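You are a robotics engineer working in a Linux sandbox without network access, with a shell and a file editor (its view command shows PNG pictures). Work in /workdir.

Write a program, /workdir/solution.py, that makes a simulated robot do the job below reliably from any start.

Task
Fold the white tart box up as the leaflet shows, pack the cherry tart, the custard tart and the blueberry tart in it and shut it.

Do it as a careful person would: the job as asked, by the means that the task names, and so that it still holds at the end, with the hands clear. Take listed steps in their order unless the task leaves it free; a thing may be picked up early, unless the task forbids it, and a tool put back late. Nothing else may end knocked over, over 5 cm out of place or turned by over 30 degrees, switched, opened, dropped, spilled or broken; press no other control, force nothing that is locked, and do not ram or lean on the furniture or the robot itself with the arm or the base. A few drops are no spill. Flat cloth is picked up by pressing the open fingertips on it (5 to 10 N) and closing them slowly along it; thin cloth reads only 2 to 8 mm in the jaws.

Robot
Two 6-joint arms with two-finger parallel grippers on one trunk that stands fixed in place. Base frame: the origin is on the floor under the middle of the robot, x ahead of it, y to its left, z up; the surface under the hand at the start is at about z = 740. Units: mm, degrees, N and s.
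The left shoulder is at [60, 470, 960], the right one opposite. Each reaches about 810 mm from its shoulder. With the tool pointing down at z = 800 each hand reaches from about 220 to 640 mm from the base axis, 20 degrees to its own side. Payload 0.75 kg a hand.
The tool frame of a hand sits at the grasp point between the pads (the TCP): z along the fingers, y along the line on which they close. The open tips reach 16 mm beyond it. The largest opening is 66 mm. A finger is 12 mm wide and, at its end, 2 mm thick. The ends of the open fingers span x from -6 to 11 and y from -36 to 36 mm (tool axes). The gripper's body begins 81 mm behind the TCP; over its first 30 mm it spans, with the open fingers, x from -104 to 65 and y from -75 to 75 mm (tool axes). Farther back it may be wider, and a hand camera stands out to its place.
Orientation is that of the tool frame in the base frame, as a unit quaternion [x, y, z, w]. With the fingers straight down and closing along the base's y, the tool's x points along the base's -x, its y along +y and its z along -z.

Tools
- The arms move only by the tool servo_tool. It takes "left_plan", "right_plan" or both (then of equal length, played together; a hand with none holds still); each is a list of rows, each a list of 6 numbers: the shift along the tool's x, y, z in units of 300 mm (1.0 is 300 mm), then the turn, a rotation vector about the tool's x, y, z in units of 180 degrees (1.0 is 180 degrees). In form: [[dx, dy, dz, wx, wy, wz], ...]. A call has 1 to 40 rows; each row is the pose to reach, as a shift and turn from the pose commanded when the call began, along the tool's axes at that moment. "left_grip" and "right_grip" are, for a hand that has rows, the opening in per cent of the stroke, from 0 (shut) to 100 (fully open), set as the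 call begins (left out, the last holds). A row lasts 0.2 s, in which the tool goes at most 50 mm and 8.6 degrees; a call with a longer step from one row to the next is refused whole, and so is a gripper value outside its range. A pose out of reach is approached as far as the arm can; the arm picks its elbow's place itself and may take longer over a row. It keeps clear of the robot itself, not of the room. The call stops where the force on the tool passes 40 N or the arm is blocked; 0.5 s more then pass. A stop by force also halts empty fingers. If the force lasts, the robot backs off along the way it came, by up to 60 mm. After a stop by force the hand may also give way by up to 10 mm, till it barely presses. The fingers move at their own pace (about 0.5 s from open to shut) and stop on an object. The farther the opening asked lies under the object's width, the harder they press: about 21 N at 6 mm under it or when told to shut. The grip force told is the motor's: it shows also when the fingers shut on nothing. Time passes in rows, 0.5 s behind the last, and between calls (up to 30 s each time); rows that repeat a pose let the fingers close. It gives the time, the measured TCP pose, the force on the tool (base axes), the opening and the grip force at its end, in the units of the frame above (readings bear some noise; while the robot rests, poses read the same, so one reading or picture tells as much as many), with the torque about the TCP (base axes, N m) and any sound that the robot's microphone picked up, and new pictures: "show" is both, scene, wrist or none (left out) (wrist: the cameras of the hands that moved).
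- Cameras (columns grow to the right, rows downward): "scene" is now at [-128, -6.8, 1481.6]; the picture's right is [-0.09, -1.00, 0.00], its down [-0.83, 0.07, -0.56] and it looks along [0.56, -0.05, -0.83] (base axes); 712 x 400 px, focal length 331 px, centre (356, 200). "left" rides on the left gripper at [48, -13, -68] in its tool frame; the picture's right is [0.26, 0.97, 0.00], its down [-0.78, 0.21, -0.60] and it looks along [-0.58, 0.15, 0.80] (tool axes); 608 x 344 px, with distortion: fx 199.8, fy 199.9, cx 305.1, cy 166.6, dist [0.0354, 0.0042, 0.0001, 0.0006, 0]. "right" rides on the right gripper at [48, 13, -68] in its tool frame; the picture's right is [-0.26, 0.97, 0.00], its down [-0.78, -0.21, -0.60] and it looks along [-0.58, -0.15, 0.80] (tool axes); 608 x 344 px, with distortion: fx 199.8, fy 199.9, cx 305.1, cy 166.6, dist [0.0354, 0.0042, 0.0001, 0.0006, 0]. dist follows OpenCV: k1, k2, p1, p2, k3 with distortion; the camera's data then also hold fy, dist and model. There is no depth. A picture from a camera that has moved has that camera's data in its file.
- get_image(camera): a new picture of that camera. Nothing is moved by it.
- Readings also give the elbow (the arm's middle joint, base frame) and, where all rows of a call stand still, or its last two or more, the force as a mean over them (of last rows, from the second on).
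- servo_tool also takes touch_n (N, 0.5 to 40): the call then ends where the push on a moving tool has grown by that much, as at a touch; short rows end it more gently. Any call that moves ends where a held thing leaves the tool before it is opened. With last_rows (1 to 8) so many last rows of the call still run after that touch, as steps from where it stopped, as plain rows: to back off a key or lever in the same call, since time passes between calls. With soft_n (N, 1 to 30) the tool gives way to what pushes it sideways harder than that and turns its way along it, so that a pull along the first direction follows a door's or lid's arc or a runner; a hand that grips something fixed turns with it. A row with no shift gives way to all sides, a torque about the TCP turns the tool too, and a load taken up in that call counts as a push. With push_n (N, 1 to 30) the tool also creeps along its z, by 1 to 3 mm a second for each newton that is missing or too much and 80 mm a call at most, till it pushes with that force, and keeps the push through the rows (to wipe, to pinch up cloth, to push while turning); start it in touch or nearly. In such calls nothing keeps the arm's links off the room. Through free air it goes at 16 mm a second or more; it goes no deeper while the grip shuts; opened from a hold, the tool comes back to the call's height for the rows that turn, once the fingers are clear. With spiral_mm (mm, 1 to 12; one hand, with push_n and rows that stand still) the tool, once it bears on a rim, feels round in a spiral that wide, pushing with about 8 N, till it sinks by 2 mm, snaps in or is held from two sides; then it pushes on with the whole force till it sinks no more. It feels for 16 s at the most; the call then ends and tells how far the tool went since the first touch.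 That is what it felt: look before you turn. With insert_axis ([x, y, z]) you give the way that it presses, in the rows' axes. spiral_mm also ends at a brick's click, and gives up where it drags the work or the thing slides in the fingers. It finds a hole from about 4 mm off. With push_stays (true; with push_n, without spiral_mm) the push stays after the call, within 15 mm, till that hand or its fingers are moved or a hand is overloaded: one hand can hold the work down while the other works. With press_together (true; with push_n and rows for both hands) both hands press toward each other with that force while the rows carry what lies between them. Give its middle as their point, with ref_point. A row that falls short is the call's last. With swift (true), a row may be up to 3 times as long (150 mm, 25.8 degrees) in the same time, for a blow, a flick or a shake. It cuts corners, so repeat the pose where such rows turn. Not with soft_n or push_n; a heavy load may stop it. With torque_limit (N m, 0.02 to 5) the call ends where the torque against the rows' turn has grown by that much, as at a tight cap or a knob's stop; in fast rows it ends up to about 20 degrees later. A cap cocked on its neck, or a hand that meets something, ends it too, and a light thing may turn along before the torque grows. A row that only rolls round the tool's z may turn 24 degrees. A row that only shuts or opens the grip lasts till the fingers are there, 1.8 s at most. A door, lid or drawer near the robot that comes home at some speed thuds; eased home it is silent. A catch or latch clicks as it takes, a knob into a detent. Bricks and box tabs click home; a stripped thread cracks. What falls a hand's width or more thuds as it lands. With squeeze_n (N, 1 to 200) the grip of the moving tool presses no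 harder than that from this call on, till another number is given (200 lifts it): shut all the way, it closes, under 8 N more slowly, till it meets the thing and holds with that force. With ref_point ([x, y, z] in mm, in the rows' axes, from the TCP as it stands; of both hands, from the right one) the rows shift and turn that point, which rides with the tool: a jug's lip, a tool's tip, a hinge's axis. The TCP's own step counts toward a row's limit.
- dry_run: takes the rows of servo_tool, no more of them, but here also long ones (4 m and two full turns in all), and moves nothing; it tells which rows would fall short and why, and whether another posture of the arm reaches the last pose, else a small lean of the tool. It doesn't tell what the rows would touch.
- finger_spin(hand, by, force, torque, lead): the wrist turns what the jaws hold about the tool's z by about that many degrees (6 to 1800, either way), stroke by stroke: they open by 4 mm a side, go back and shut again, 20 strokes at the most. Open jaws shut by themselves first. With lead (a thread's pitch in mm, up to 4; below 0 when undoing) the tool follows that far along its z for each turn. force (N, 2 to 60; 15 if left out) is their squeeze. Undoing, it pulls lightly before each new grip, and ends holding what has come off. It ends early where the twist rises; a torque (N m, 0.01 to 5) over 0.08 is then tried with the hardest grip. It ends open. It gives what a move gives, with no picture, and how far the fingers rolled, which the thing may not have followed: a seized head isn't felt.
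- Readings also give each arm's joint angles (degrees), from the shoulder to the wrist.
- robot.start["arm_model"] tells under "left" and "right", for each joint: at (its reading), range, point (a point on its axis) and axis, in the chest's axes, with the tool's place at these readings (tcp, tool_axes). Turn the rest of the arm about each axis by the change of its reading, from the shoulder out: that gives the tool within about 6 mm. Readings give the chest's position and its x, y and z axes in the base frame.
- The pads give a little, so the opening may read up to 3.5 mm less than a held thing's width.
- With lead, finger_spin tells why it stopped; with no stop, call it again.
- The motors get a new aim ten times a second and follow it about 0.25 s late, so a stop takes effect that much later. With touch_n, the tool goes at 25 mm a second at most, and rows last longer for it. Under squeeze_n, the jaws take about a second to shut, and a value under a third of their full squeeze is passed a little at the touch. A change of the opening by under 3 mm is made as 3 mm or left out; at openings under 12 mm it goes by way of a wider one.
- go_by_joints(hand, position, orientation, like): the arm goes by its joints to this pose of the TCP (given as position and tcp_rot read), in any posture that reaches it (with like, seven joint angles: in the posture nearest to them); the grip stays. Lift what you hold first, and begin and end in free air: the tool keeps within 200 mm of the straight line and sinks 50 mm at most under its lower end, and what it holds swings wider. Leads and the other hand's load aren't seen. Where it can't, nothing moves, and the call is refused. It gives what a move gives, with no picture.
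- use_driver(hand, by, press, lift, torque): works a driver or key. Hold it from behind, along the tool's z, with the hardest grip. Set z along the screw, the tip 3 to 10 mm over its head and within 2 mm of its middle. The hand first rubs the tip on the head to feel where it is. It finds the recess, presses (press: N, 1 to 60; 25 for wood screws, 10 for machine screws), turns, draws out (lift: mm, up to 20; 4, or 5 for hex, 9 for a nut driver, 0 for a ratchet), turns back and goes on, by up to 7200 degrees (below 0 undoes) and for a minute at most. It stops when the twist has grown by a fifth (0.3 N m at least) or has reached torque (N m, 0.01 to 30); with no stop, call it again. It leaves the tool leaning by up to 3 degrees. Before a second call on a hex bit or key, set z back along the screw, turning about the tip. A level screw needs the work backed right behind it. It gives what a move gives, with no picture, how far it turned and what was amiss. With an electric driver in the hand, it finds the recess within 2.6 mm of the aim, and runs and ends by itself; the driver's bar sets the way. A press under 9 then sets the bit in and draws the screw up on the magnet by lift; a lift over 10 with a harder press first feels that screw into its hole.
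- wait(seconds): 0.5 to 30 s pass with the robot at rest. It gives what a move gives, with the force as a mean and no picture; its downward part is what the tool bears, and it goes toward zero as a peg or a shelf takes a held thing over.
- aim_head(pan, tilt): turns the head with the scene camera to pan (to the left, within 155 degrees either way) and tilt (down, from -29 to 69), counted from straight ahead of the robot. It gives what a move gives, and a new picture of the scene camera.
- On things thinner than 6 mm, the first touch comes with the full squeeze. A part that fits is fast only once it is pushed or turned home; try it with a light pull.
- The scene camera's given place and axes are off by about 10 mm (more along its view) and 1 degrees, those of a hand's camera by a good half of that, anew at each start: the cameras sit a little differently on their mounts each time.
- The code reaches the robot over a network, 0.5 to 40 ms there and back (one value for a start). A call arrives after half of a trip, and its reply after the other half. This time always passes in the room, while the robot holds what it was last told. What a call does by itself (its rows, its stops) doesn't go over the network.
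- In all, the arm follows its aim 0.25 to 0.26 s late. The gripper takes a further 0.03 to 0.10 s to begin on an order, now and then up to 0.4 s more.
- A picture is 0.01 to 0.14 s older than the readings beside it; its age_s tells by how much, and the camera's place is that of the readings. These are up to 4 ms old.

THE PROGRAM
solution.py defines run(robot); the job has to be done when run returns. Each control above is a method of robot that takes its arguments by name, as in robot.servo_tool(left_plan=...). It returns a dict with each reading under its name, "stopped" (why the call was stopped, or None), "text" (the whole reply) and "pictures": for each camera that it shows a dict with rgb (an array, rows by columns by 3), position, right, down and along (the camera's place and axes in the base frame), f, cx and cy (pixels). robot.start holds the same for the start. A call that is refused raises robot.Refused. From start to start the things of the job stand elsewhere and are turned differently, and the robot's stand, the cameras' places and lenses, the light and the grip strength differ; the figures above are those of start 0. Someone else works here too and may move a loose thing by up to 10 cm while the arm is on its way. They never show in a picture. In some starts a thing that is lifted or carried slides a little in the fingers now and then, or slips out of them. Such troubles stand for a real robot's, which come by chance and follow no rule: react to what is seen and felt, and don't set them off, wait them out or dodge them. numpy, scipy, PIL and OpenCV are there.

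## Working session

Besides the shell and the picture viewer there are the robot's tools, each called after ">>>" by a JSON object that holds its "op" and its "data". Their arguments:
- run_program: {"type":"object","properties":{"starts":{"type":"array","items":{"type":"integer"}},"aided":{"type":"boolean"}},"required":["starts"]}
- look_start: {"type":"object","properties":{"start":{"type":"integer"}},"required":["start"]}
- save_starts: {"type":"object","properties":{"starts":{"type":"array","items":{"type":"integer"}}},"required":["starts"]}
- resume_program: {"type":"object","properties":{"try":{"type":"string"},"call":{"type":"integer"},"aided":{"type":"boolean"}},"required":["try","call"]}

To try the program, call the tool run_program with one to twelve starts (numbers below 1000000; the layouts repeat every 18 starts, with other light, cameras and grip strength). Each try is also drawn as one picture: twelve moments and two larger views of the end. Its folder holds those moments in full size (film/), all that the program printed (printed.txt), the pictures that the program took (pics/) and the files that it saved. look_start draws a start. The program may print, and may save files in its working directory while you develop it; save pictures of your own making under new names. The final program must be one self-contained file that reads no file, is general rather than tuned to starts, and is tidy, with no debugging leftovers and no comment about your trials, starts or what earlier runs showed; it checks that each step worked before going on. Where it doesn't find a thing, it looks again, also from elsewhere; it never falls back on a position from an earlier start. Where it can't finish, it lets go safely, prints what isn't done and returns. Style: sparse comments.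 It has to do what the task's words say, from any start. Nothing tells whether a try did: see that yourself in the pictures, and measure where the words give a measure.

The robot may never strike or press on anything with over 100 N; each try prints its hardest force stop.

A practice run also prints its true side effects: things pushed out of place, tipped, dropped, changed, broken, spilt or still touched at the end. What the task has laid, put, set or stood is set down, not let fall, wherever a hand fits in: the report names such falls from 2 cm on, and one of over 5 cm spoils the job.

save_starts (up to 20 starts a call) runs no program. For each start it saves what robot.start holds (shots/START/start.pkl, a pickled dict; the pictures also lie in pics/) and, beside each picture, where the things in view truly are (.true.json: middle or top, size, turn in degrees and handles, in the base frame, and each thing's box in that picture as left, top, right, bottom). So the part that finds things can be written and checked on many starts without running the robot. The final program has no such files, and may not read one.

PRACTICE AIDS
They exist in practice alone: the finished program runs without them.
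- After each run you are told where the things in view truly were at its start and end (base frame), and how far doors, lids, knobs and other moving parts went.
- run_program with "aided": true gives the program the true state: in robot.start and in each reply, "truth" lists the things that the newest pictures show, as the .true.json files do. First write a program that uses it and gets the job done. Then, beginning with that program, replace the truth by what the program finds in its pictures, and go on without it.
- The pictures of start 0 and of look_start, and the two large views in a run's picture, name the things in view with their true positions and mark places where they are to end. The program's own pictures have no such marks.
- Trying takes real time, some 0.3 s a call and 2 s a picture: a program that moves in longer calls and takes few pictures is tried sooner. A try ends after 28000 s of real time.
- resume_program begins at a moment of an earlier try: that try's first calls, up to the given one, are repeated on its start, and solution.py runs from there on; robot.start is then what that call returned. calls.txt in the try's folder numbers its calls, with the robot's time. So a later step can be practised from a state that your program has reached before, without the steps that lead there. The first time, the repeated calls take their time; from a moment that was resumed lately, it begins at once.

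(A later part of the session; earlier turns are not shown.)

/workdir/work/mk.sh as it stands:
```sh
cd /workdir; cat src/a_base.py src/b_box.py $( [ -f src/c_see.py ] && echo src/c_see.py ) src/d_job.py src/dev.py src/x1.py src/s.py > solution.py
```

```bash
cd /workdir && cat src/b_box.py src/d_job.py
```

```text
# ---------------------------------------------------------------- the box

# Blank frame: origin under the middle of the base, x to the front wall, y to the far side.
CARD = 3.


def mirrored(half):
    half = np.array(half, float)
    return np.vstack([half, half[::-1] * [1, -1]])


def make_panels():
    """name: (parent, crease frame with y outward, outline on the flat blank)"""
    def crease(x, y, outward):
        return pose(rz(outward - 90), [x, y, CARD / 2])

    panels = {
        'base': (None, None, mirrored([(89.1, 84), (-89, 84)])),
        'front': ('base', crease(89.1, 0, 0), mirrored([(142.3, 85.2), (89.1, 85.2)])),
        'top': ('front', crease(142.3, 0, 0), mirrored([(149, 81.3), (142.3, 81.3)])),
        'inner': ('top', crease(149, 0, 0),
                  mirrored([(200, 27), (203, 30), (203, 61), (200, 64), (200, 78.6), (149, 81.3)])),
        'back': ('base', crease(-89, 0, 180), mirrored([(-89, 84), (-142, 84)])),
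        'lid': ('back', crease(-142, 0, 180), mirrored([(-142, 79.4), (-310.4, 79.4)])),
        'flap': ('lid', crease(-310.4, 0, 180), mirrored([(-310.4, 75), (-356, 63.5)]))}
    side = np.array([(86.3, 84), (86.3, 137.2), (-86.3, 137.2), (-86.3, 84)])
    ear = np.array([(85.7, 87), (145.7, 87), (145.7, 125.3), (125.5, 135.1), (85.7, 135.1)])
    wing = np.array([(-148.5, 79.4), (-150, 87), (-158, 99.5), (-174, 112), (-197.5, 124.7), (-286.5, 124.7),
                     (-304, 79.4)])
    for name, s in (('near', -1), ('far', 1)):
        panels[name + ' side'] = ('base', crease(0, 84 * s, 90 * s), (side * [1, s])[::s])
        panels[name + ' wing'] = ('lid', crease(-242, 79.4 * s, 90 * s), (wing * [1, s])[::s])
        for end, e in (('front', 1), ('back', -1)):
            panels['%s %s ear' % (name, end)] = (name + ' side', crease(85.7 * e, 111 * s, 90 - 90 * e),
                                                 (ear * [e, s])[::e * s])
    return panels


PANELS = make_panels()
CREASES = list(PANELS)[1:]


def length_of(name):
    _, crease, outline = PANELS[name]
    return tf(inv(crease), np.c_[outline, np.zeros(len(outline))])[:, 1].max()


def along_outline(outline, spacing):
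    return np.vstack([np.linspace(a, b, int(norm(b - a) / spacing) + 1, endpoint=False)
                      for a, b in zip(outline, np.roll(outline, -1, 0))])


RIMS = {name: along_outline(np.c_[p[2], np.full(len(p[2]), CARD / 2)], 12) for name, p in PANELS.items()}


class Box:
    def __init__(self, base):
        self.base = base
        self.angle = dict.fromkeys(CREASES, 0.)

    def frames(self):
        """For each panel, the pose that takes it from the flat blank to the room."""
        out = {'base': self.base}
        for name in CREASES:
            parent, crease, _ = PANELS[name]
            out[name] = out[parent] @ crease @ pose(rx(self.angle[name])) @ inv(crease)
        return out

    def crease(self, name):
        return self.frames()[PANELS[name][0]] @ PANELS[name][1]

    def standing(self, but=()):
        """Points on the rims of the panels that stand off the table."""
        P = np.vstack([tf(F, RIMS[name]) for name, F in self.frames().items() if name not in but] + [[0, 0, 1e4]])
        return P[P[:, 2] > TABLE + 8]


# ---------------------------------------------------------------- the job

OPEN = 66.
PARK = {'left': place(DOWN, [330, 400, 930]), 'right': place(DOWN, [330, -400, 930])}


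def fingertip(side, width=OPEN):
    return TIP + [0, side * width / 2, 0]


class Stance:
    """Poses of a hand that rolls about its inner fingertip, which stands just behind a crease."""

    def __init__(self, box, name, along, flip, lean, inset):
        self.box, self.name, self.flip = box, name, flip
        self.foot = np.array([along, -inset, 0.])
        self.R = ry(lean) @ DOWN @ rz(90 - 90 * flip)
        self.floor = CARD

    def frame(self):
        return self.box.crease(self.name) @ shift(0, 0, -CARD / 2)

    def at(self, width):
        return fingertip(-self.flip, width)

    def pose(self, roll, width, height=CARD):
        return self.frame() @ place(rx(roll) @ self.R, self.foot + [0, 0, height + self.floor - CARD], self.at(width))

    def roll_of(self, T):
        return deg(np.arcsin(self.flip * T[2, 1]))

    def settle_on(self, T, width):
        """Take the place where the fingertip has come to stand; gives the hand's roll there."""
        p = tf(inv(self.frame()) @ T, self.at(width))
        self.foot[:2], self.floor = p[:2], p[2]
        return self.roll_of(T)


class Job(Mover):
    def __init__(self, robot):
        super().__init__(robot)
        self.box = None
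        self.touching = ()

    def ease(self, hand, path, width):
        """How much room the tightest pose of a path leaves; under 0 it is too tight."""
        joints = [ik(hand, T) for T in path]
        if any(q is None for q in joints) or abs(np.diff(joints + joints[-1:], axis=0)).max() > 150:
            return -999
        limit = min(min((q - Q_MIN).min(), (Q_MAX - q).min(), q[4] - 8) for q in joints)
        other = self.arm[OTHER[hand]]
        own, theirs = hand_blocks(hand, width), hand_blocks(other.hand, other.width)
        points, their_points = block_points(own), tf(other.goal, block_points(theirs))
        their_arm, card = forearm(other.hand, other.goal), self.box.standing(self.touching)
        room = [4 * (limit - 7) if limit > 1 else limit - 100]
        for T in path:
            back, there = inv(T), tf(T, points)
            room += [block_gap(own, tf(back, their_points)) - 30, block_gap(own, tf(back, their_arm)) - 65,
                     block_gap(theirs, tf(inv(other.goal), there)) - 30, block_gap(DECK, there) - 25,
                     block_gap(theirs, tf(inv(other.goal), forearm(hand, T))) - 65,
                     tf(T, block_points(own[:4]))[:, 2].min() - TABLE - 5,
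                     2 * (block_gap(own, tf(back, card)) - 8)]
        return min(room)

    def choose(self, hand, choices, width):
        """The index of the first choice (a list of poses) with room enough, else of the roomiest."""
        rooms = []
        for path in choices:
            rooms.append(self.ease(hand, path, width))
            if rooms[-1] >= 0:
                break
        if max(rooms) < -27:
            raise Failed('the %s hand finds no room for its work' % hand)
        return int(np.argmax(rooms))

    def swing(self, hand, T, **options):
        """Go to T through free air, by way of the hand's own side or from higher up if need be."""
        start = self.arm[hand].goal
        home = tf(PARK[hand], TIP)

        def leg(A, B):
            a, b = ik(hand, A), ik(hand, B)
            if a is None or b is None:
                return [B]
            n = int(max(abs(b - a).max() / 7, apart(A, B)[0] / 40)) + 1
            return [place(fk(hand, q)[:3, :3], p) for q, p in
                    zip(np.linspace(a, b, n + 1)[1:], np.linspace(tf(A, TIP), tf(B, TIP), n + 1)[1:])]

        def drawn_back(A, share, up):
            p, q = tf(A, TIP), ik(hand, A)
            p = p + (home - p) * share + [0, 0, up]
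            turn = deg(np.arctan2(*(p - shoulder(hand))[1::-1])) - SIGN[hand] * q[0]
            return place(rz(turn) @ A[:3, :3], p)

        if ik(hand, T) is None:
            raise Failed('a pose is out of reach')
        routes = [[]] + [[drawn_back(start, s, up), drawn_back(T, s, up)]
                         for s, up in ((.25, 20), (0, 70), (.5, 30), (1, 0), (.3, 130))]
        paths = [sum((leg(A, B) for A, B in zip([start] + route, route + [T])), []) for route in routes]
        touching, self.touching = self.touching, ()
        path = paths[self.choose(hand, [p[1:-1:2] or p for p in paths], OPEN)]
        self.touching = touching
        self.go(hand, *path, step=45, turn=8, **options)

    def park(self, hand):
        self.rise(hand, 100)
        self.swing(hand, PARK[hand])

    def hover(self, hand, T, height=100, **options):
        self.rise(hand, height)
        self.swing(hand, shift(0, 0, TABLE + height - tf(T, TIP)[2]) @ T, **options)

    def hold(self, hand, x, slant=30, force=15):
        """Pin the base to the table with shut fingers, the hand leaning away along the blank."""
        away = SIGN[hand]
        T = self.box.base @ place(ry(away * slant) @ DOWN @ rz(180 * (away < 0)), [x, 0, CARD + 2])
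        self.hover(hand, T, grip=0, squeeze_n=200)
        self.go(hand, shift(0, 0, 5) @ T)
        self.settle(hand, 1.5)
        self.go(hand, T, press=force, rows=4)

    def let_go(self, hand):
        arm = self.arm[hand]
        self.go(hand, shift(0, 0, 4) @ arm.goal, press=0, rows=3)
        self.go(hand, arm.goal @ shift(0, 0, -60))
        self.park(hand)

    def stance(self, hand, name, spots, inset, rolls):
        """How the hand stands at a crease, its closing line across it and one fingertip `inset` behind it:
        where along it, which finger is the outer one, and how far it leans along it for the sake of reach."""
        options = [Stance(self.box, name, along, flip, lean, inset)
                   for lean in (0, 6, -6, 12, -12) for along in spots for flip in (1, -1)]
        choices = [[s.pose(0, OPEN, 90)] + [s.pose(roll, width) for roll, width in rolls] for s in options]
        return options[self.choose(hand, choices, OPEN)]

    def stand(self, hand, stance, roll, width, force):
        """Set the open fingers down astride a crease."""
        self.hover(hand, stance.pose(roll, width), 90, grip=width, squeeze_n=200)
        self.look()
        self.go(hand, stance.pose(roll, width, 30), stance.pose(roll, width, 8), step=10)
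        self.settle(hand)
        self.go(hand, stance.pose(roll, width, 3.5), press=force, rows=4, at=stance.at(width * .6))

    def roll_to(self, hand, stance, roll, width, brace=0, press=20, **options):
        """Roll about the pressed inner fingertip; brace takes part of the jaws' pull off that fingertip."""
        self.go(hand, stance.pose(roll, width), press=press, at=stance.at(width),
                push=-brace * stance.frame()[:2, 1], turn=4, rows=2, **options)

    def drop_edge(self, hand, stance):
        arm = self.arm[hand]
        roll = stance.settle_on(arm.pose, arm.width)
        widths = np.linspace(arm.width, OPEN, 2 + int((OPEN - arm.width) / 9))[1:]
        self.roll_to(hand, stance, roll, arm.width, press=12)
        for roll, width in [(roll, w) for w in widths] + [(3, OPEN)]:
            self.roll_to(hand, stance, roll, width, press=10, grip=width)
        self.go(hand, stance.pose(3, OPEN, 10), press=0, rows=2)
        self.go(hand, stance.pose(0, OPEN, 80))

    def lift_edge(self, hand, name, spots, reach, angle, squeeze):
        """Raise a panel off the table: one fingertip pins the card behind the crease, the other presses on the
        panel's edge from outside and lifts it as the hand rolls."""
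        arm, inset = self.arm[hand], min(11, 62 - reach)
        width = reach + inset + 4
        self.touching = (name, 'inner')
        stance = self.stance(hand, name, spots, inset, [(-4, OPEN), (angle / 2, 60), (angle, 60)])
        self.stand(hand, stance, -4, width, 14)
        level = stance.settle_on(arm.pose, arm.width)
        heights = lambda: tf(arm.pose, [fingertip(stance.flip, arm.width), stance.at(arm.width)])[:, 2]
        ground, inner = heights()
        # Shift the load to the inner fingertip until the outer one barely touches the table.
        for level in level + np.arange(1, 8) * .45:
            self.roll_to(hand, stance, level, width)
            before, (outer, inner) = inner, heights()
            ground = min(ground, outer)
            if outer > ground + .3 and inner > before - .25:
                break
        stance.settle_on(arm.pose, arm.width)
        self.roll_to(hand, stance, level, width - 4, 2, grip=reach - 10, squeeze_n=squeeze, hold=2)
        for roll in (level + .8, angle * .35, angle * .7, angle):
            if arm.width > reach - 6:
                self.roll_to(hand, stance, roll, arm.width - (roll > 5) * 2, 4)
        self.take(self.robot.wait(seconds=3))
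        self.trace(hand, stance, 'rolled')
        self.drop_edge(hand, stance)

    def fold_over(self, hand, name, spots, angle, seconds):
        """Fold a raised panel: one fingertip pins the card behind the crease, the other closes on the panel and
        stands it up, and the hand rolls over with it."""
        arm, reach = self.arm[hand], length_of(name)
        last, edge = min(angle - 93, 48), reach * cos(self.box.angle[name])
        inset = min(max(12 * (angle < 130), (reach * sin(angle - 90 - last) + CARD) / cos(last)), OPEN - 6 - edge)
        self.touching = (name,)
        stance = self.stance(hand, name, spots, inset, [(0, OPEN), (last / 2, 30), (last, 12)])
        self.stand(hand, stance, -1, OPEN, 16)
        stance.settle_on(arm.pose, arm.width)
        roll, stuck = -1.5, False
        for _ in range(14):
            if arm.width < inset * cos(roll) + 17:
                break
            if stuck and roll >= last:
                return self.drop_edge(hand, stance)
            roll, aim = min(roll + 17 * stuck, last), arm.width - 7
            self.roll_to(hand, stance, roll, aim + 3 * stuck, 2, grip=aim, squeeze_n=12)
            stuck = arm.width > aim + 3.5 and arm.grip_force > 7
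        self.roll_to(hand, stance, last, arm.width)
        if arm.width > 24:
            self.roll_to(hand, stance, last, arm.width / 2 + 4, grip=arm.width / 2 + 4)
        if angle < 130:
            self.roll_to(hand, stance, last, inset * cos(last), grip=inset * cos(last), hold=3)
        else:
            self.roll_to(hand, stance, last, 3 + inset / 5, grip=0, squeeze_n=200 if 'side' in name else 14, hold=3)
        if seconds:
            self.take(self.robot.wait(seconds=seconds))
        self.trace(hand, stance, 'held')
        self.roll_to(hand, stance, last, arm.width, press=9)
        for roll, width in ((last, arm.width + 9), (last / 2, inset + 14), (0, inset + 22)):
            self.roll_to(hand, stance, roll, width, press=9, grip=width)
        self.go(hand, stance.pose(0, width, 10), press=0, rows=2)
        self.go(hand, stance.pose(0, width + 16, 24), stance.pose(0, width + 16, 80), grip=width + 16)

    def slide(self, goal):
        """Take the box by its far side and slide it to a pose."""
        hand, start = 'left', self.box.base
        self.touching = ('far side',)
        grasps = [place(ry(lean) @ DOWN @ rz(spin), [x, 85, 26])
                  for lean in (0, -10, 10, -20, -30) for x in (-30, -60, 0) for spin in (0, 180)]
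        grasp = grasps[self.choose(hand, [[blend(start @ g, goal @ g, t) for t in (0, .3, .7, 1)] for g in grasps], 40)]
        self.hover(hand, start @ grasp, 90, grip=40, squeeze_n=200)
        self.go(hand, start @ grasp)
        self.settle(hand, 1.5)
        self.go(hand, start @ grasp, grip=0, squeeze_n=16, hold=4, free=False)
        lifted = shift(0, 0, 1.5)
        self.go(hand, *[lifted @ blend(start, goal, t, at=(0, 0, 0)) @ grasp for t in np.linspace(0, 1, 9)[1:]], step=15, turn=4)
        self.settle(hand, 2)
        self.go(hand, goal @ grasp, grip=30, hold=2, free=False)
        self.rise(hand, 90)

    def fold_ear(self, hand, name, angle, seconds):
        """Take an ear by its faces and twist it round its upright crease."""
        box, side = self.box, PANELS[name][0]
        E, now = box.crease(name), box.angle[name]
        up = np.sign(E[2, 0])
        upright = box.crease(side) @ pose(rx(87)) @ inv(PANELS[side][1]) @ PANELS[name][1]
        grasps = [place(rz(-up * slant) @ ry(-90 * up) @ rz(spin), [up * 4, 33 - slant / 4, 0])
                  for slant in (10, 20, 0, 30, -10, -20) for spin in (90, -90)]

        def held(grasp, a):
            return blend(E, upright, min(1, abs(a - now) / 30)) @ pose(rx(a)) @ grasp

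        self.touching = (name, side)
        grasp = grasps[self.choose(hand, [[shift(0, 0, 55) @ held(g, now)] +
                                          [held(g, a) for a in np.linspace(now, angle, 7)] for g in grasps], 20)]
        self.hover(hand, held(grasp, now), 90, grip=36, squeeze_n=200)
        self.go(hand, held(grasp, now), step=15)
        self.settle(hand, 1.5)
        self.go(hand, held(grasp, now), grip=0, squeeze_n=18, hold=4, free=False)
        self.peek('gripped')
        self.go(hand, *[held(grasp, a) for a in np.linspace(now, angle, 20)[1:]], free=False)
        self.peek(name)
        self.take(self.robot.wait(seconds=seconds))
        self.go(hand, *[held(grasp, a) for a in np.linspace(angle, 88, 8)[1:]], free=False)
        self.go(hand, held(grasp, 88), grip=24, hold=2, free=False)
        self.rise(hand, 90)

    def lock_front(self):
        """Curl the front wall up, the inner wall over and down, and squeeze its tabs home."""
        hand = 'right'

        def at(x, z, slant, width, finger, turn):
            side = finger * (-1 if turn == 90 else 1)
            return self.box.base @ place(ry(slant) @ DOWN @ rz(turn), [x, 0, z], fingertip(side, width))

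        self.touching = ('front', 'top', 'inner')
        turn = (90, -90)[self.choose(hand, [[at(215, 4, 45, 0, 1, t), at(91, 41, 0, 40, -1, t)] for t in (90, -90)], 40)]
        lead = lambda x, z, slant, width=0: at(x, z, slant, width, 1, turn)
        trail = lambda x, z, slant, width: at(x, z, slant, width, -1, turn)
        self.hover(hand, lead(216, 3.5, 45), grip=0, squeeze_n=200)
        self.go(hand, lead(216, 3.5, 45), step=15)
        self.settle(hand)
        self.go(hand, lead(191, 3.5, 45), step=6, free=False)
        self.go(hand, lead(187, 17, 45), lead(182, 30, 45), lead(171, 47, 45), step=6, free=False)
        self.go(hand, lead(150, 65, 45), lead(120, 75, 45), lead(108, 75, 45), step=6, free=False)
        self.peek('raised')
        self.go(hand, lead(108, 75, 45, 28), grip=28, rows=2, free=False)
        for x, z in ((86, 72), (76, 70), (70, 64), (67, 56), (78, 56), (78, 50)):
            self.go(hand, lead(x, z, 45, 28), step=5, free=False)
        self.go(hand, trail(95, 33, 22, 38), grip=38, turn=4, free=False)
        self.peek('20')
        for x, z, width in ((94, 25, 42), (93, 15, 35), (92, 8, 30), (92, 2, 30), (92, 3, 23), (92, 3, 16), (92, 4, 10)):
            self.go(hand, trail(x, z, 0, width), grip=width, turn=4, rows=3, free=False, squeeze_n=200)
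            self.peek('w%d' % width)
        self.go(hand, trail(91, 5, 0, 9), grip=0, rows=3, hold=3, free=False)
        self.peek('shut')
        self.go(hand, trail(95, 6, 0, 20), grip=20, rows=3, free=False)
        self.peek('open')
        self.go(hand, trail(95, 90, 0, 20), free=False)

    def press_down(self, hand, x, z, force):
        """Press on the box with both open fingertips."""
        choices = [self.box.base @ place(ry(slant) @ DOWN @ rz(spin), [x, 0, z])
                   for slant in (0, 10, 20) for spin in (0, 180)]
        T = choices[self.choose(hand, [[shift(0, 0, 40) @ T, T] for T in choices], 50)]
        self.hover(hand, T, z + 35, grip=50, squeeze_n=200)
        self.go(hand, shift(0, 0, 9) @ T)
        self.settle(hand)
        self.go(hand, T, press=force, rows=5, hold=3)
        self.peek('pressed')
        self.go(hand, shift(0, 0, 6) @ T, press=0, rows=2)
        self.rise(hand, z + 45)
```

```bash
cd /workdir && cat src/dev.py src/x1.py src/s.py
```

```text
# ======== development hooks
import pickle, time
np.set_printoptions(precision=1, suppress=True, linewidth=220)
CAL8={'left':[0.92,1.39,-0.8,-3.39,0.55,-0.51, 0,-0.07,-0.03,0.22,0.05,0.32, -2.41,0.33,0.6,-0.31,0.16,0.21],
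      'right':[-1.31,1.1,-1.33,2.53,1.46,-1.46, 0,-0.06,0.19,-0.44,0.33,0.22, -3.43,4.5,3.38,0.02,-0.72,-0.36]}
TRUE={'front':'front wall','top':'wall top','inner':'inner wall','back':'back wall','lid':'lid','flap':'lid flap'}
for n_,t_ in (('near','left'),('far','right')):
    TRUE.update({n_+' side':t_+' side',n_+' wing':t_+' lid wing',n_+' front ear':t_+' front ear',n_+' back ear':t_+' back ear'})
def short(n): return ''.join(w[0] for w in n.split()) if ' ' in n else n[:3]
def true_box(things,box):
    th={t['name']:t for t in things}; src=[];dst=[]
    for n,t in TRUE.items():
        t=th.get('white tart box '+t)
        if t: box.angle[n]=t['now']
    b0=box.base; box.base=np.eye(4); F=box.frames(); box.base=b0
    for n in ('front','back','near side','far side','top','inner','lid','flap'):
        t=th.get('white tart box '+TRUE[n])
        if t and (PANELS[n][0]=='base' or abs(box.angle['back' if n in('lid','flap') else 'front'])<1 and abs(box.angle['lid'])<1):
            src.append(tf(F[n],PANELS[n][1][:3,3])[:2]); dst.append(t['pivot'][:2])
    if 'white tart box' in th: src.append([0,0]); dst.append(th['white tart box']['centre'][:2])
    if len(src)>1:
        s=np.array(src,float)@[1,1j]; d=np.array(dst,float)@[1,1j]; a=np.angle(((d-d.mean())*np.conj(s-s.mean())).sum()); c=d.mean()-s.mean()*np.exp(1j*a)
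        box.base=flat_pose(c.real,c.imag,deg(a))
    return th
def say(box): return '(%.1f %.1f %.1f) '%(*box.base[:2,3],yaw_of(box.base))+' '.join('%s=%.0f'%(short(n),a) for n,a in box.angle.items() if abs(a)>.6)
class Spy:
    """wraps the robot: logs all replies"""
    def __init__(s,robot): s.r=robot; s.start=robot.start; s.log=[dict(robot.start)]; s.Refused=robot.Refused; s.job=None
    def __getattr__(s,name):
        def call(**kw):
            r=getattr(s.r,name)(**kw); e=dict(r); e['call']=name; s.log.append(e)
            if s.job: e['cal']={h:a.cal.copy() for h,a in s.job.arm.items()}; e['goal']={h:a.goal for h,a in s.job.arm.items()}
            n=[l[:170] for l in r.get('text','').split('\n') if not l.startswith(('stops so','clock','left_','right_','chest','head','left joints','right joints','scene','left cam','right cam'))]
            if n and name!='get_image' or r.get('stopped') or r.get('sound'): print('  NOTE',len(s.log)-1,*[l.split('; the comm')[0].split('(the read')[0] for l in n])
            return r
        return call
    def save(s): pickle.dump(s.log,open('log.pkl','wb'))

class Dev(Job):
    fake=False; all=False
    def truth(s,box,cams=('scene',)):
        th={}
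        for c in cams: th.update(true_box(s.robot.get_image(camera=c)['truth'],box))
        return th
    def look(s,tag=None,**nominal):
        if s.fake:
            s.box.angle.update({k.replace('_',' '):v for k,v in nominal.items()})
            if tag: s.robot.report(tag)
            return
        s.truth(s.box)
        if tag: s.robot.log[-1]['tag']=tag; print('#',len(s.robot.log)-1,tag,say(s.box))
    def peek(s,tag):
        if s.fake: return
        b=Box(s.box.base); b.angle=dict(s.box.angle); s.truth(b); s.robot.log[-1]['tag']=tag
        R=b.base[:3,:3].T; b.angle={n:(a if abs(a-s.box.angle[n])>1.5 else 0) for n,a in b.angle.items()}
        print('   ',len(s.robot.log)-1,tag,say(b),*['%s F%s m%s w%.0f/%.0f'%(h[0],(R@a.force).round(),(R@s.miss(h)).round(),a.width,a.grip_force) for h,a in s.arm.items() if tf(a.pose,TIP)[2]<TABLE+210 and (s.all or not a.press)])
    def begin(s):
        for h,a in s.arm.items():
            if s.fake: a.lag*=0; a.lag_cov*=0; a.give=lambda q,l:np.zeros(6); a.learn=lambda x:None
            else: a.cal=np.array(CAL8[h])
            s.anchor(h)
        if not s.fake: s.box=Box(np.eye(4)); s.look('begin')
    def drag(s,goal):
        h='left'; spot=[-113,111,CARD]
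        opts=[place(rz(a)@ry(0)@DOWN,spot) for a in (50,230,130,310)]
        for k in range(2):
            B=s.box.base; rel=opts[s.choose(h,[[blend(B@r,goal@r,t) for t in (0,.5,1)] for r in opts],50)]; T=B@rel
            s.hover(h,T,40 if k else 100,grip=50); s.go(h,shift(0,0,6)@T); s.settle(h); s.go(h,T,press=8,rows=3); s.peek('press')
            s.go(h,goal@rel,step=10,turn=3); s.peek('dragged'); s.insist(h); s.peek('insisted')
            s.arm[h].goal=s.arm[h].pose; s.go(h,shift(0,0,4)@s.arm[h].goal,press=0,rows=1); s.rise(h,40); s.look('drag')
    quiet=False
    def trace(s,h,st,tag):
        if s.fake or s.quiet: return
        arm=s.arm[h]; b=Box(s.box.base); b.angle=dict(s.box.angle); s.truth(b); s.robot.log[-1]['tag']=tag; E=st.frame(); E2=b.base@inv(s.box.base)@E; T=inv(E2)@arm.pose
        print('   ',len(s.robot.log)-1,tag,'out',tf(T,fingertip(st.flip,arm.width))[1:],'in',tf(T,st.at(arm.width))[1:],'roll %.1f w%.1f f%.0f'%(st.roll_of(arm.pose),arm.width,s.reply[h+'_finger_force']),'Fz%.0f'%arm.force[2],'dy%.1f'%tf(inv(E),E2[:3,3])[1],'ang %.0f'%b.angle[st.name if st.name!='top' else 'inner'])
    def lift(s,h,name,spots,reach=None,see=None,angle=53,want=20):
        for k in range(4):
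            s.lift_edge(h,name,spots,reach or length_of(name),angle,11+k if s.box.angle[see or name]<3 else 7.5); s.look('lift '+name,**{(see or name).replace(' ','_'):32})
            if s.box.angle[see or name]>want: return
        raise Failed(name)
    def crease(s,h,name,spots,angle,seconds,want):
        s.lift(h,name,spots)
        for k in range(3):
            s.fold_over(h,name,spots,angle,seconds); s.look('fold '+name,**{name.replace(' ','_'):want+4})
            if s.box.angle[name]>=want: return
        raise Failed(name)
    def sides(s):
        s.crease('left','far side',(-65,-45),141,10,80)
        s.slide(flat_pose(425,35,-76))
        if s.fake: s.box.base=flat_pose(425,35,-76)
        s.look('slid')
        s.crease('left','near side',(65,45,25),141,10,80)
    def ears(s,h,end):
        for n in ('far','near'):
            s.fold_ear(h,n+' '+end+' ear',150,4); s.look(n+' '+end+' ear',**{n+'_'+end+'_ear':85})
def run(robot):
    r=Spy(robot); j=Dev(r); r.job=j
    try: j.begin(); script(j)
    except Failed as e: print('FAILED',e)
    finally: r.save()
def script(s):
    if s.fake: s.box.base=flat_pose(396,-23,-76); s.box.angle.update({'near side':90,'far side':90,'near wing':93,'far wing':95,'flap':60,'inner':108,'top':70,'front':90,'near front ear':90,'far front ear':90,'near back ear':-35,'far back ear':-35}); s.hold('left',-50)
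    s.all=True
    s.let_go('left')
    s.touching=('front','top','inner','near front ear','far front ear')
    s.press_down('right',84,56,15); s.look('ridge'); s.all=False
    s.hold('right',20); s.look('held')
    s.ears('left','back')
```

```bash
cd /workdir && sed -i "s/s.hold('right',20)/s.hold('right',40)/" src/s.py && python3 work/fake.py 2>&1 | tail -20; cat work/fake.py; cat work/zoom.py; ls runs | tail -3
```

```text
ridge                  t= 22 
held                   t= 27 
far back ear           t= 54 joint 11 l J2 | hands 19 cam
near back ear          t= 78 hands 35 cam | deck 20 l cam
import sys,subprocess
subprocess.run(['bash','work/mk.sh']); exec(open('solution.py').read()); exec(open('work/clear.py').read())
a=[float(x) for x in sys.argv[1:]] or [425,35,-76]
r=Fake(); j=Dev(r); j.fake=True; j.box=Box(flat_pose(*a)); r.job=j; j.begin(); script(j)
import sys,pickle,cv2,numpy as np,glob
d=sorted(glob.glob('runs/*'))[-1] if sys.argv[1]=='-' else glob.glob('runs/%s*'%sys.argv[1])[0]
L=pickle.load(open(d+'/log.pkl','rb')); c=sys.argv[2]; x0,y0,x1,y1=map(int,sys.argv[3].split(',')); sc=float(sys.argv[4])
idx=[int(i) for i in sys.argv[5].split(',')] if len(sys.argv)>5 else [i for i,r in enumerate(L) if 'tag' in r and c in r.get('pictures',{})]
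ims=[cv2.resize(L[i]['pictures'][c]['rgb'][y0:y1,x0:x1,::-1],None,fx=sc,fy=sc,interpolation=cv2.INTER_CUBIC if sc>1 else cv2.INTER_AREA) for i in idx]
for i,im in zip(idx,ims): cv2.putText(im,'%d %s'%(i,L[i].get('tag','')),(4,14),0,.5,(0,0,255),1)
n=max(1,int(1300/ims[0].shape[1])); ims+=[ims[0]*0]*(-len(ims)%n)
cv2.imwrite('work/a.png',np.vstack([np.hstack(ims[j:j+n]) for j in range(0,len(ims),n)]))
045_start8
046_start8
047_start8
```

>>> {"op": "resume_program", "data": {"try": "047_start8", "call": 474, "aided": true}}

```text
start 8: the program ran to its end; ended at 704 s after 37 calls; force stops 1, the hardest at 40 N; side effects: tart box is still touched; tart box inner is still touched; picture: runs/048_start8/film.png
truly, at the start (base frame, mm): white tart box middle [397.0, 5.0, 741.0], turned -4.0 degrees; cherry tart middle [278.0, -252.0, 751.0], turned 103.0 degrees; white tart box inside top [397.0, 6.0, 743.0], turned -4.0 degrees; custard tart middle [487.0, -296.0, 751.0], turned 114.0 degrees; blueberry tart middle [589.0, -265.0, 751.0], turned 117.0 degrees; white tart box left side middle [286.0, 12.0, 741.0], turned to -0.0 degrees (shut 90.0, open 0.0); white tart box left back ear middle [294.0, 127.0, 741.0], turned to 0.0 degrees (shut 90.0, open 0.0); white tart box left front ear middle [279.0, -103.0, 741.0], turned to -0.0 degrees (shut 90.0, open 0.0); white tart box back wall middle [404.0, 120.0, 741.0], turned to -0.0 degrees (shut 90.0, open 0.0); white tart box inner wall middle [385.0, -170.0, 741.0], turned to -0.0 degrees (shut 90.0, open 0.0); white tart box front wall middle [389.0, -111.0, 741.0], turned to -0.0 degrees (shut 90.0, open 0.0); white tart box wall top middle [387.0, -141.0, 741.0], turned to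 -0.0 degrees (shut 90.0, open 0.0); white tart box left lid wing middle [312.0, 240.0, 741.0], turned to 0.0 degrees (shut 90.0, open 0.0); white tart box right side middle [507.0, -3.0, 741.0], turned to -0.0 degrees (shut 90.0, open 0.0); white tart box lid middle [411.0, 230.0, 741.0], turned to 0.0 degrees (shut 90.0, open 0.0); white tart box right back ear middle [514.0, 112.0, 741.0], turned to 0.0 degrees (shut 90.0, open 0.0)
truly, at the end (base frame, mm): white tart box middle [397.0, -44.0, 741.0], turned 20.0 degrees; cherry tart middle [278.0, -252.0, 751.0], turned 103.0 degrees; white tart box inside top [397.0, -42.0, 743.0], turned 20.0 degrees; custard tart middle [485.0, -289.0, 751.0], turned 114.0 degrees; white tart box right back ear middle [418.0, 66.0, 769.0], turned to 70.5 degrees (shut 90.0, open 0.0); white tart box inner wall middle [421.0, -108.0, 779.0], turned to 75.8 degrees (shut 90.0, open 0.0); white tart box back wall middle [357.0, 64.0, 742.0], turned to 0.2 degrees (shut 90.0, open 0.0); white tart box left side middle [318.0, -73.0, 768.0], turned to 90.0 degrees (shut 90.0, open 0.0); white tart box right side middle [477.0, -14.0, 768.0], turned to 86.9 degrees (shut 90.0, open 0.0); white tart box right lid wing middle [390.0, 198.0, 762.0], turned to 94.6 degrees (shut 90.0, open 0.0); white tart box lid middle [319.0, 168.0, 742.0], turned to -0.3 degrees (shut 90.0, open 0.0); white tart box left back ear middle [265.0, 24.0, 768.0], turned to -34.3 degrees (shut 90.0, open 0.0); white tart box left lid wing middle [244.0, 144.0, 762.0], turned to 93.3 degrees (shut 90.0, open 0.0); white tart box lid flap middle [286.0, 257.0, 760.0], turned to 59.2 degrees (shut 90.0, open 0.0); leaflet middle [721.0, 162.0, 873.0],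 turned -88.0 degrees
truly, parts that move: white tart box left side turns from 90 (shut) to 0 (open) degrees: -0 at the start, -0 to 90 on the way, 90 at the end; white tart box left back ear turns from 90 (shut) to 0 (open) degrees: 0 at the start, -34.3 to 0 on the way, -34.3 at the end; white tart box left front ear turns from 90 (shut) to 0 (open) degrees: -0 at the start, -0 to 94.6 on the way, 89.5 at the end; white tart box back wall turns from 90 (shut) to 0 (open) degrees: -0 at the start, -2.9 to 0.3 on the way, 0.2 at the end; white tart box inner wall turns from 90 (shut) to 0 (open) degrees: -0 at the start, -0 to 109.9 on the way, 75.8 at the end; white tart box front wall turns from 90 (shut) to 0 (open) degrees: -0 at the start, -0 to 90.6 on the way, 87.2 at the end; white tart box wall top turns from 90 (shut) to 0 (open) degrees: -0 at the start, -0 to 97.2 on the way, 63.5 at the end; white tart box left lid wing turns from 90 (shut) to 0 (open) degrees: 0 at the start, 0 to 93.3 on the way, 93.3 at the end
# 3 begin (396.0 -23.4 -75.7) fro=90 top=70 inn=108 ns=90 nfe=90 nbe=-34 fs=90 ffe=90 fbe=-37
    15 pressed (393.4 -20.7 -75.9) fla=59 l F[ 1.  1. -1.] m[-1.  2.  3.] w0/24 r F[ 2. -2. 27.] m[ 1. -1.  1.] w50/0
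# 18 ridge (392.6 -21.2 -76.1) fro=90 top=70 inn=108 fla=59 ns=90 nfe=90 nbe=-34 fs=90 ffe=90 fbe=-37
# 26 held (393.6 -23.0 -76.1) fro=90 top=70 inn=108 bac=-3 fla=59 ns=90 nfe=90 nbe=-34 fs=90 fw=95 ffe=90 fbe=-37
    31 gripped (393.4 -23.6 -75.9)  l F[ 1.  0. -0.] m[-0.  1. -5.] w2/19
    33 far back ear (396.8 -36.6 -70.0) fro=88 top=59 inn=81 lid=-2 fs=86 fbe=122 l F[-11. -10.  -4.] m[ -2. -24. -12.] w4/20
  NOTE 36 stopped in row 2 (right hand): the force on the tool passed its limit at 40 N 
FAILED the left hand was stopped (stopped in row 2 (right hand): the force on the tool passed its limit at 40 N (the readings are from after the stop); the commanded pose is now the measured one)
```

```bash
cd /workdir && python3 work/zoom.py - scene 230,100,480,300 2.5 && cat runs/048_start8/printed.txt | head -40
```

```text
# 3 begin (396.0 -23.4 -75.7) fro=90 top=70 inn=108 ns=90 nfe=90 nbe=-34 fs=90 ffe=90 fbe=-37
    15 pressed (393.4 -20.7 -75.9) fla=59 l F[ 1.  1. -1.] m[-1.  2.  3.] w0/24 r F[ 2. -2. 27.] m[ 1. -1.  1.] w50/0
# 18 ridge (392.6 -21.2 -76.1) fro=90 top=70 inn=108 fla=59 ns=90 nfe=90 nbe=-34 fs=90 ffe=90 fbe=-37
# 26 held (393.6 -23.0 -76.1) fro=90 top=70 inn=108 bac=-3 fla=59 ns=90 nfe=90 nbe=-34 fs=90 fw=95 ffe=90 fbe=-37
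    31 gripped (393.4 -23.6 -75.9)  l F[ 1.  0. -0.] m[-0.  1. -5.] w2/19
    33 far back ear (396.8 -36.6 -70.0) fro=88 top=59 inn=81 lid=-2 fs=86 fbe=122 l F[-11. -10.  -4.] m[ -2. -24. -12.] w4/20
  NOTE 36 stopped in row 2 (right hand): the force on the tool passed its limit at 40 N 
FAILED the left hand was stopped (stopped in row 2 (right hand): the force on the tool passed its limit at 40 N (the readings are from after the stop); the commanded pose is now the measured one)
```

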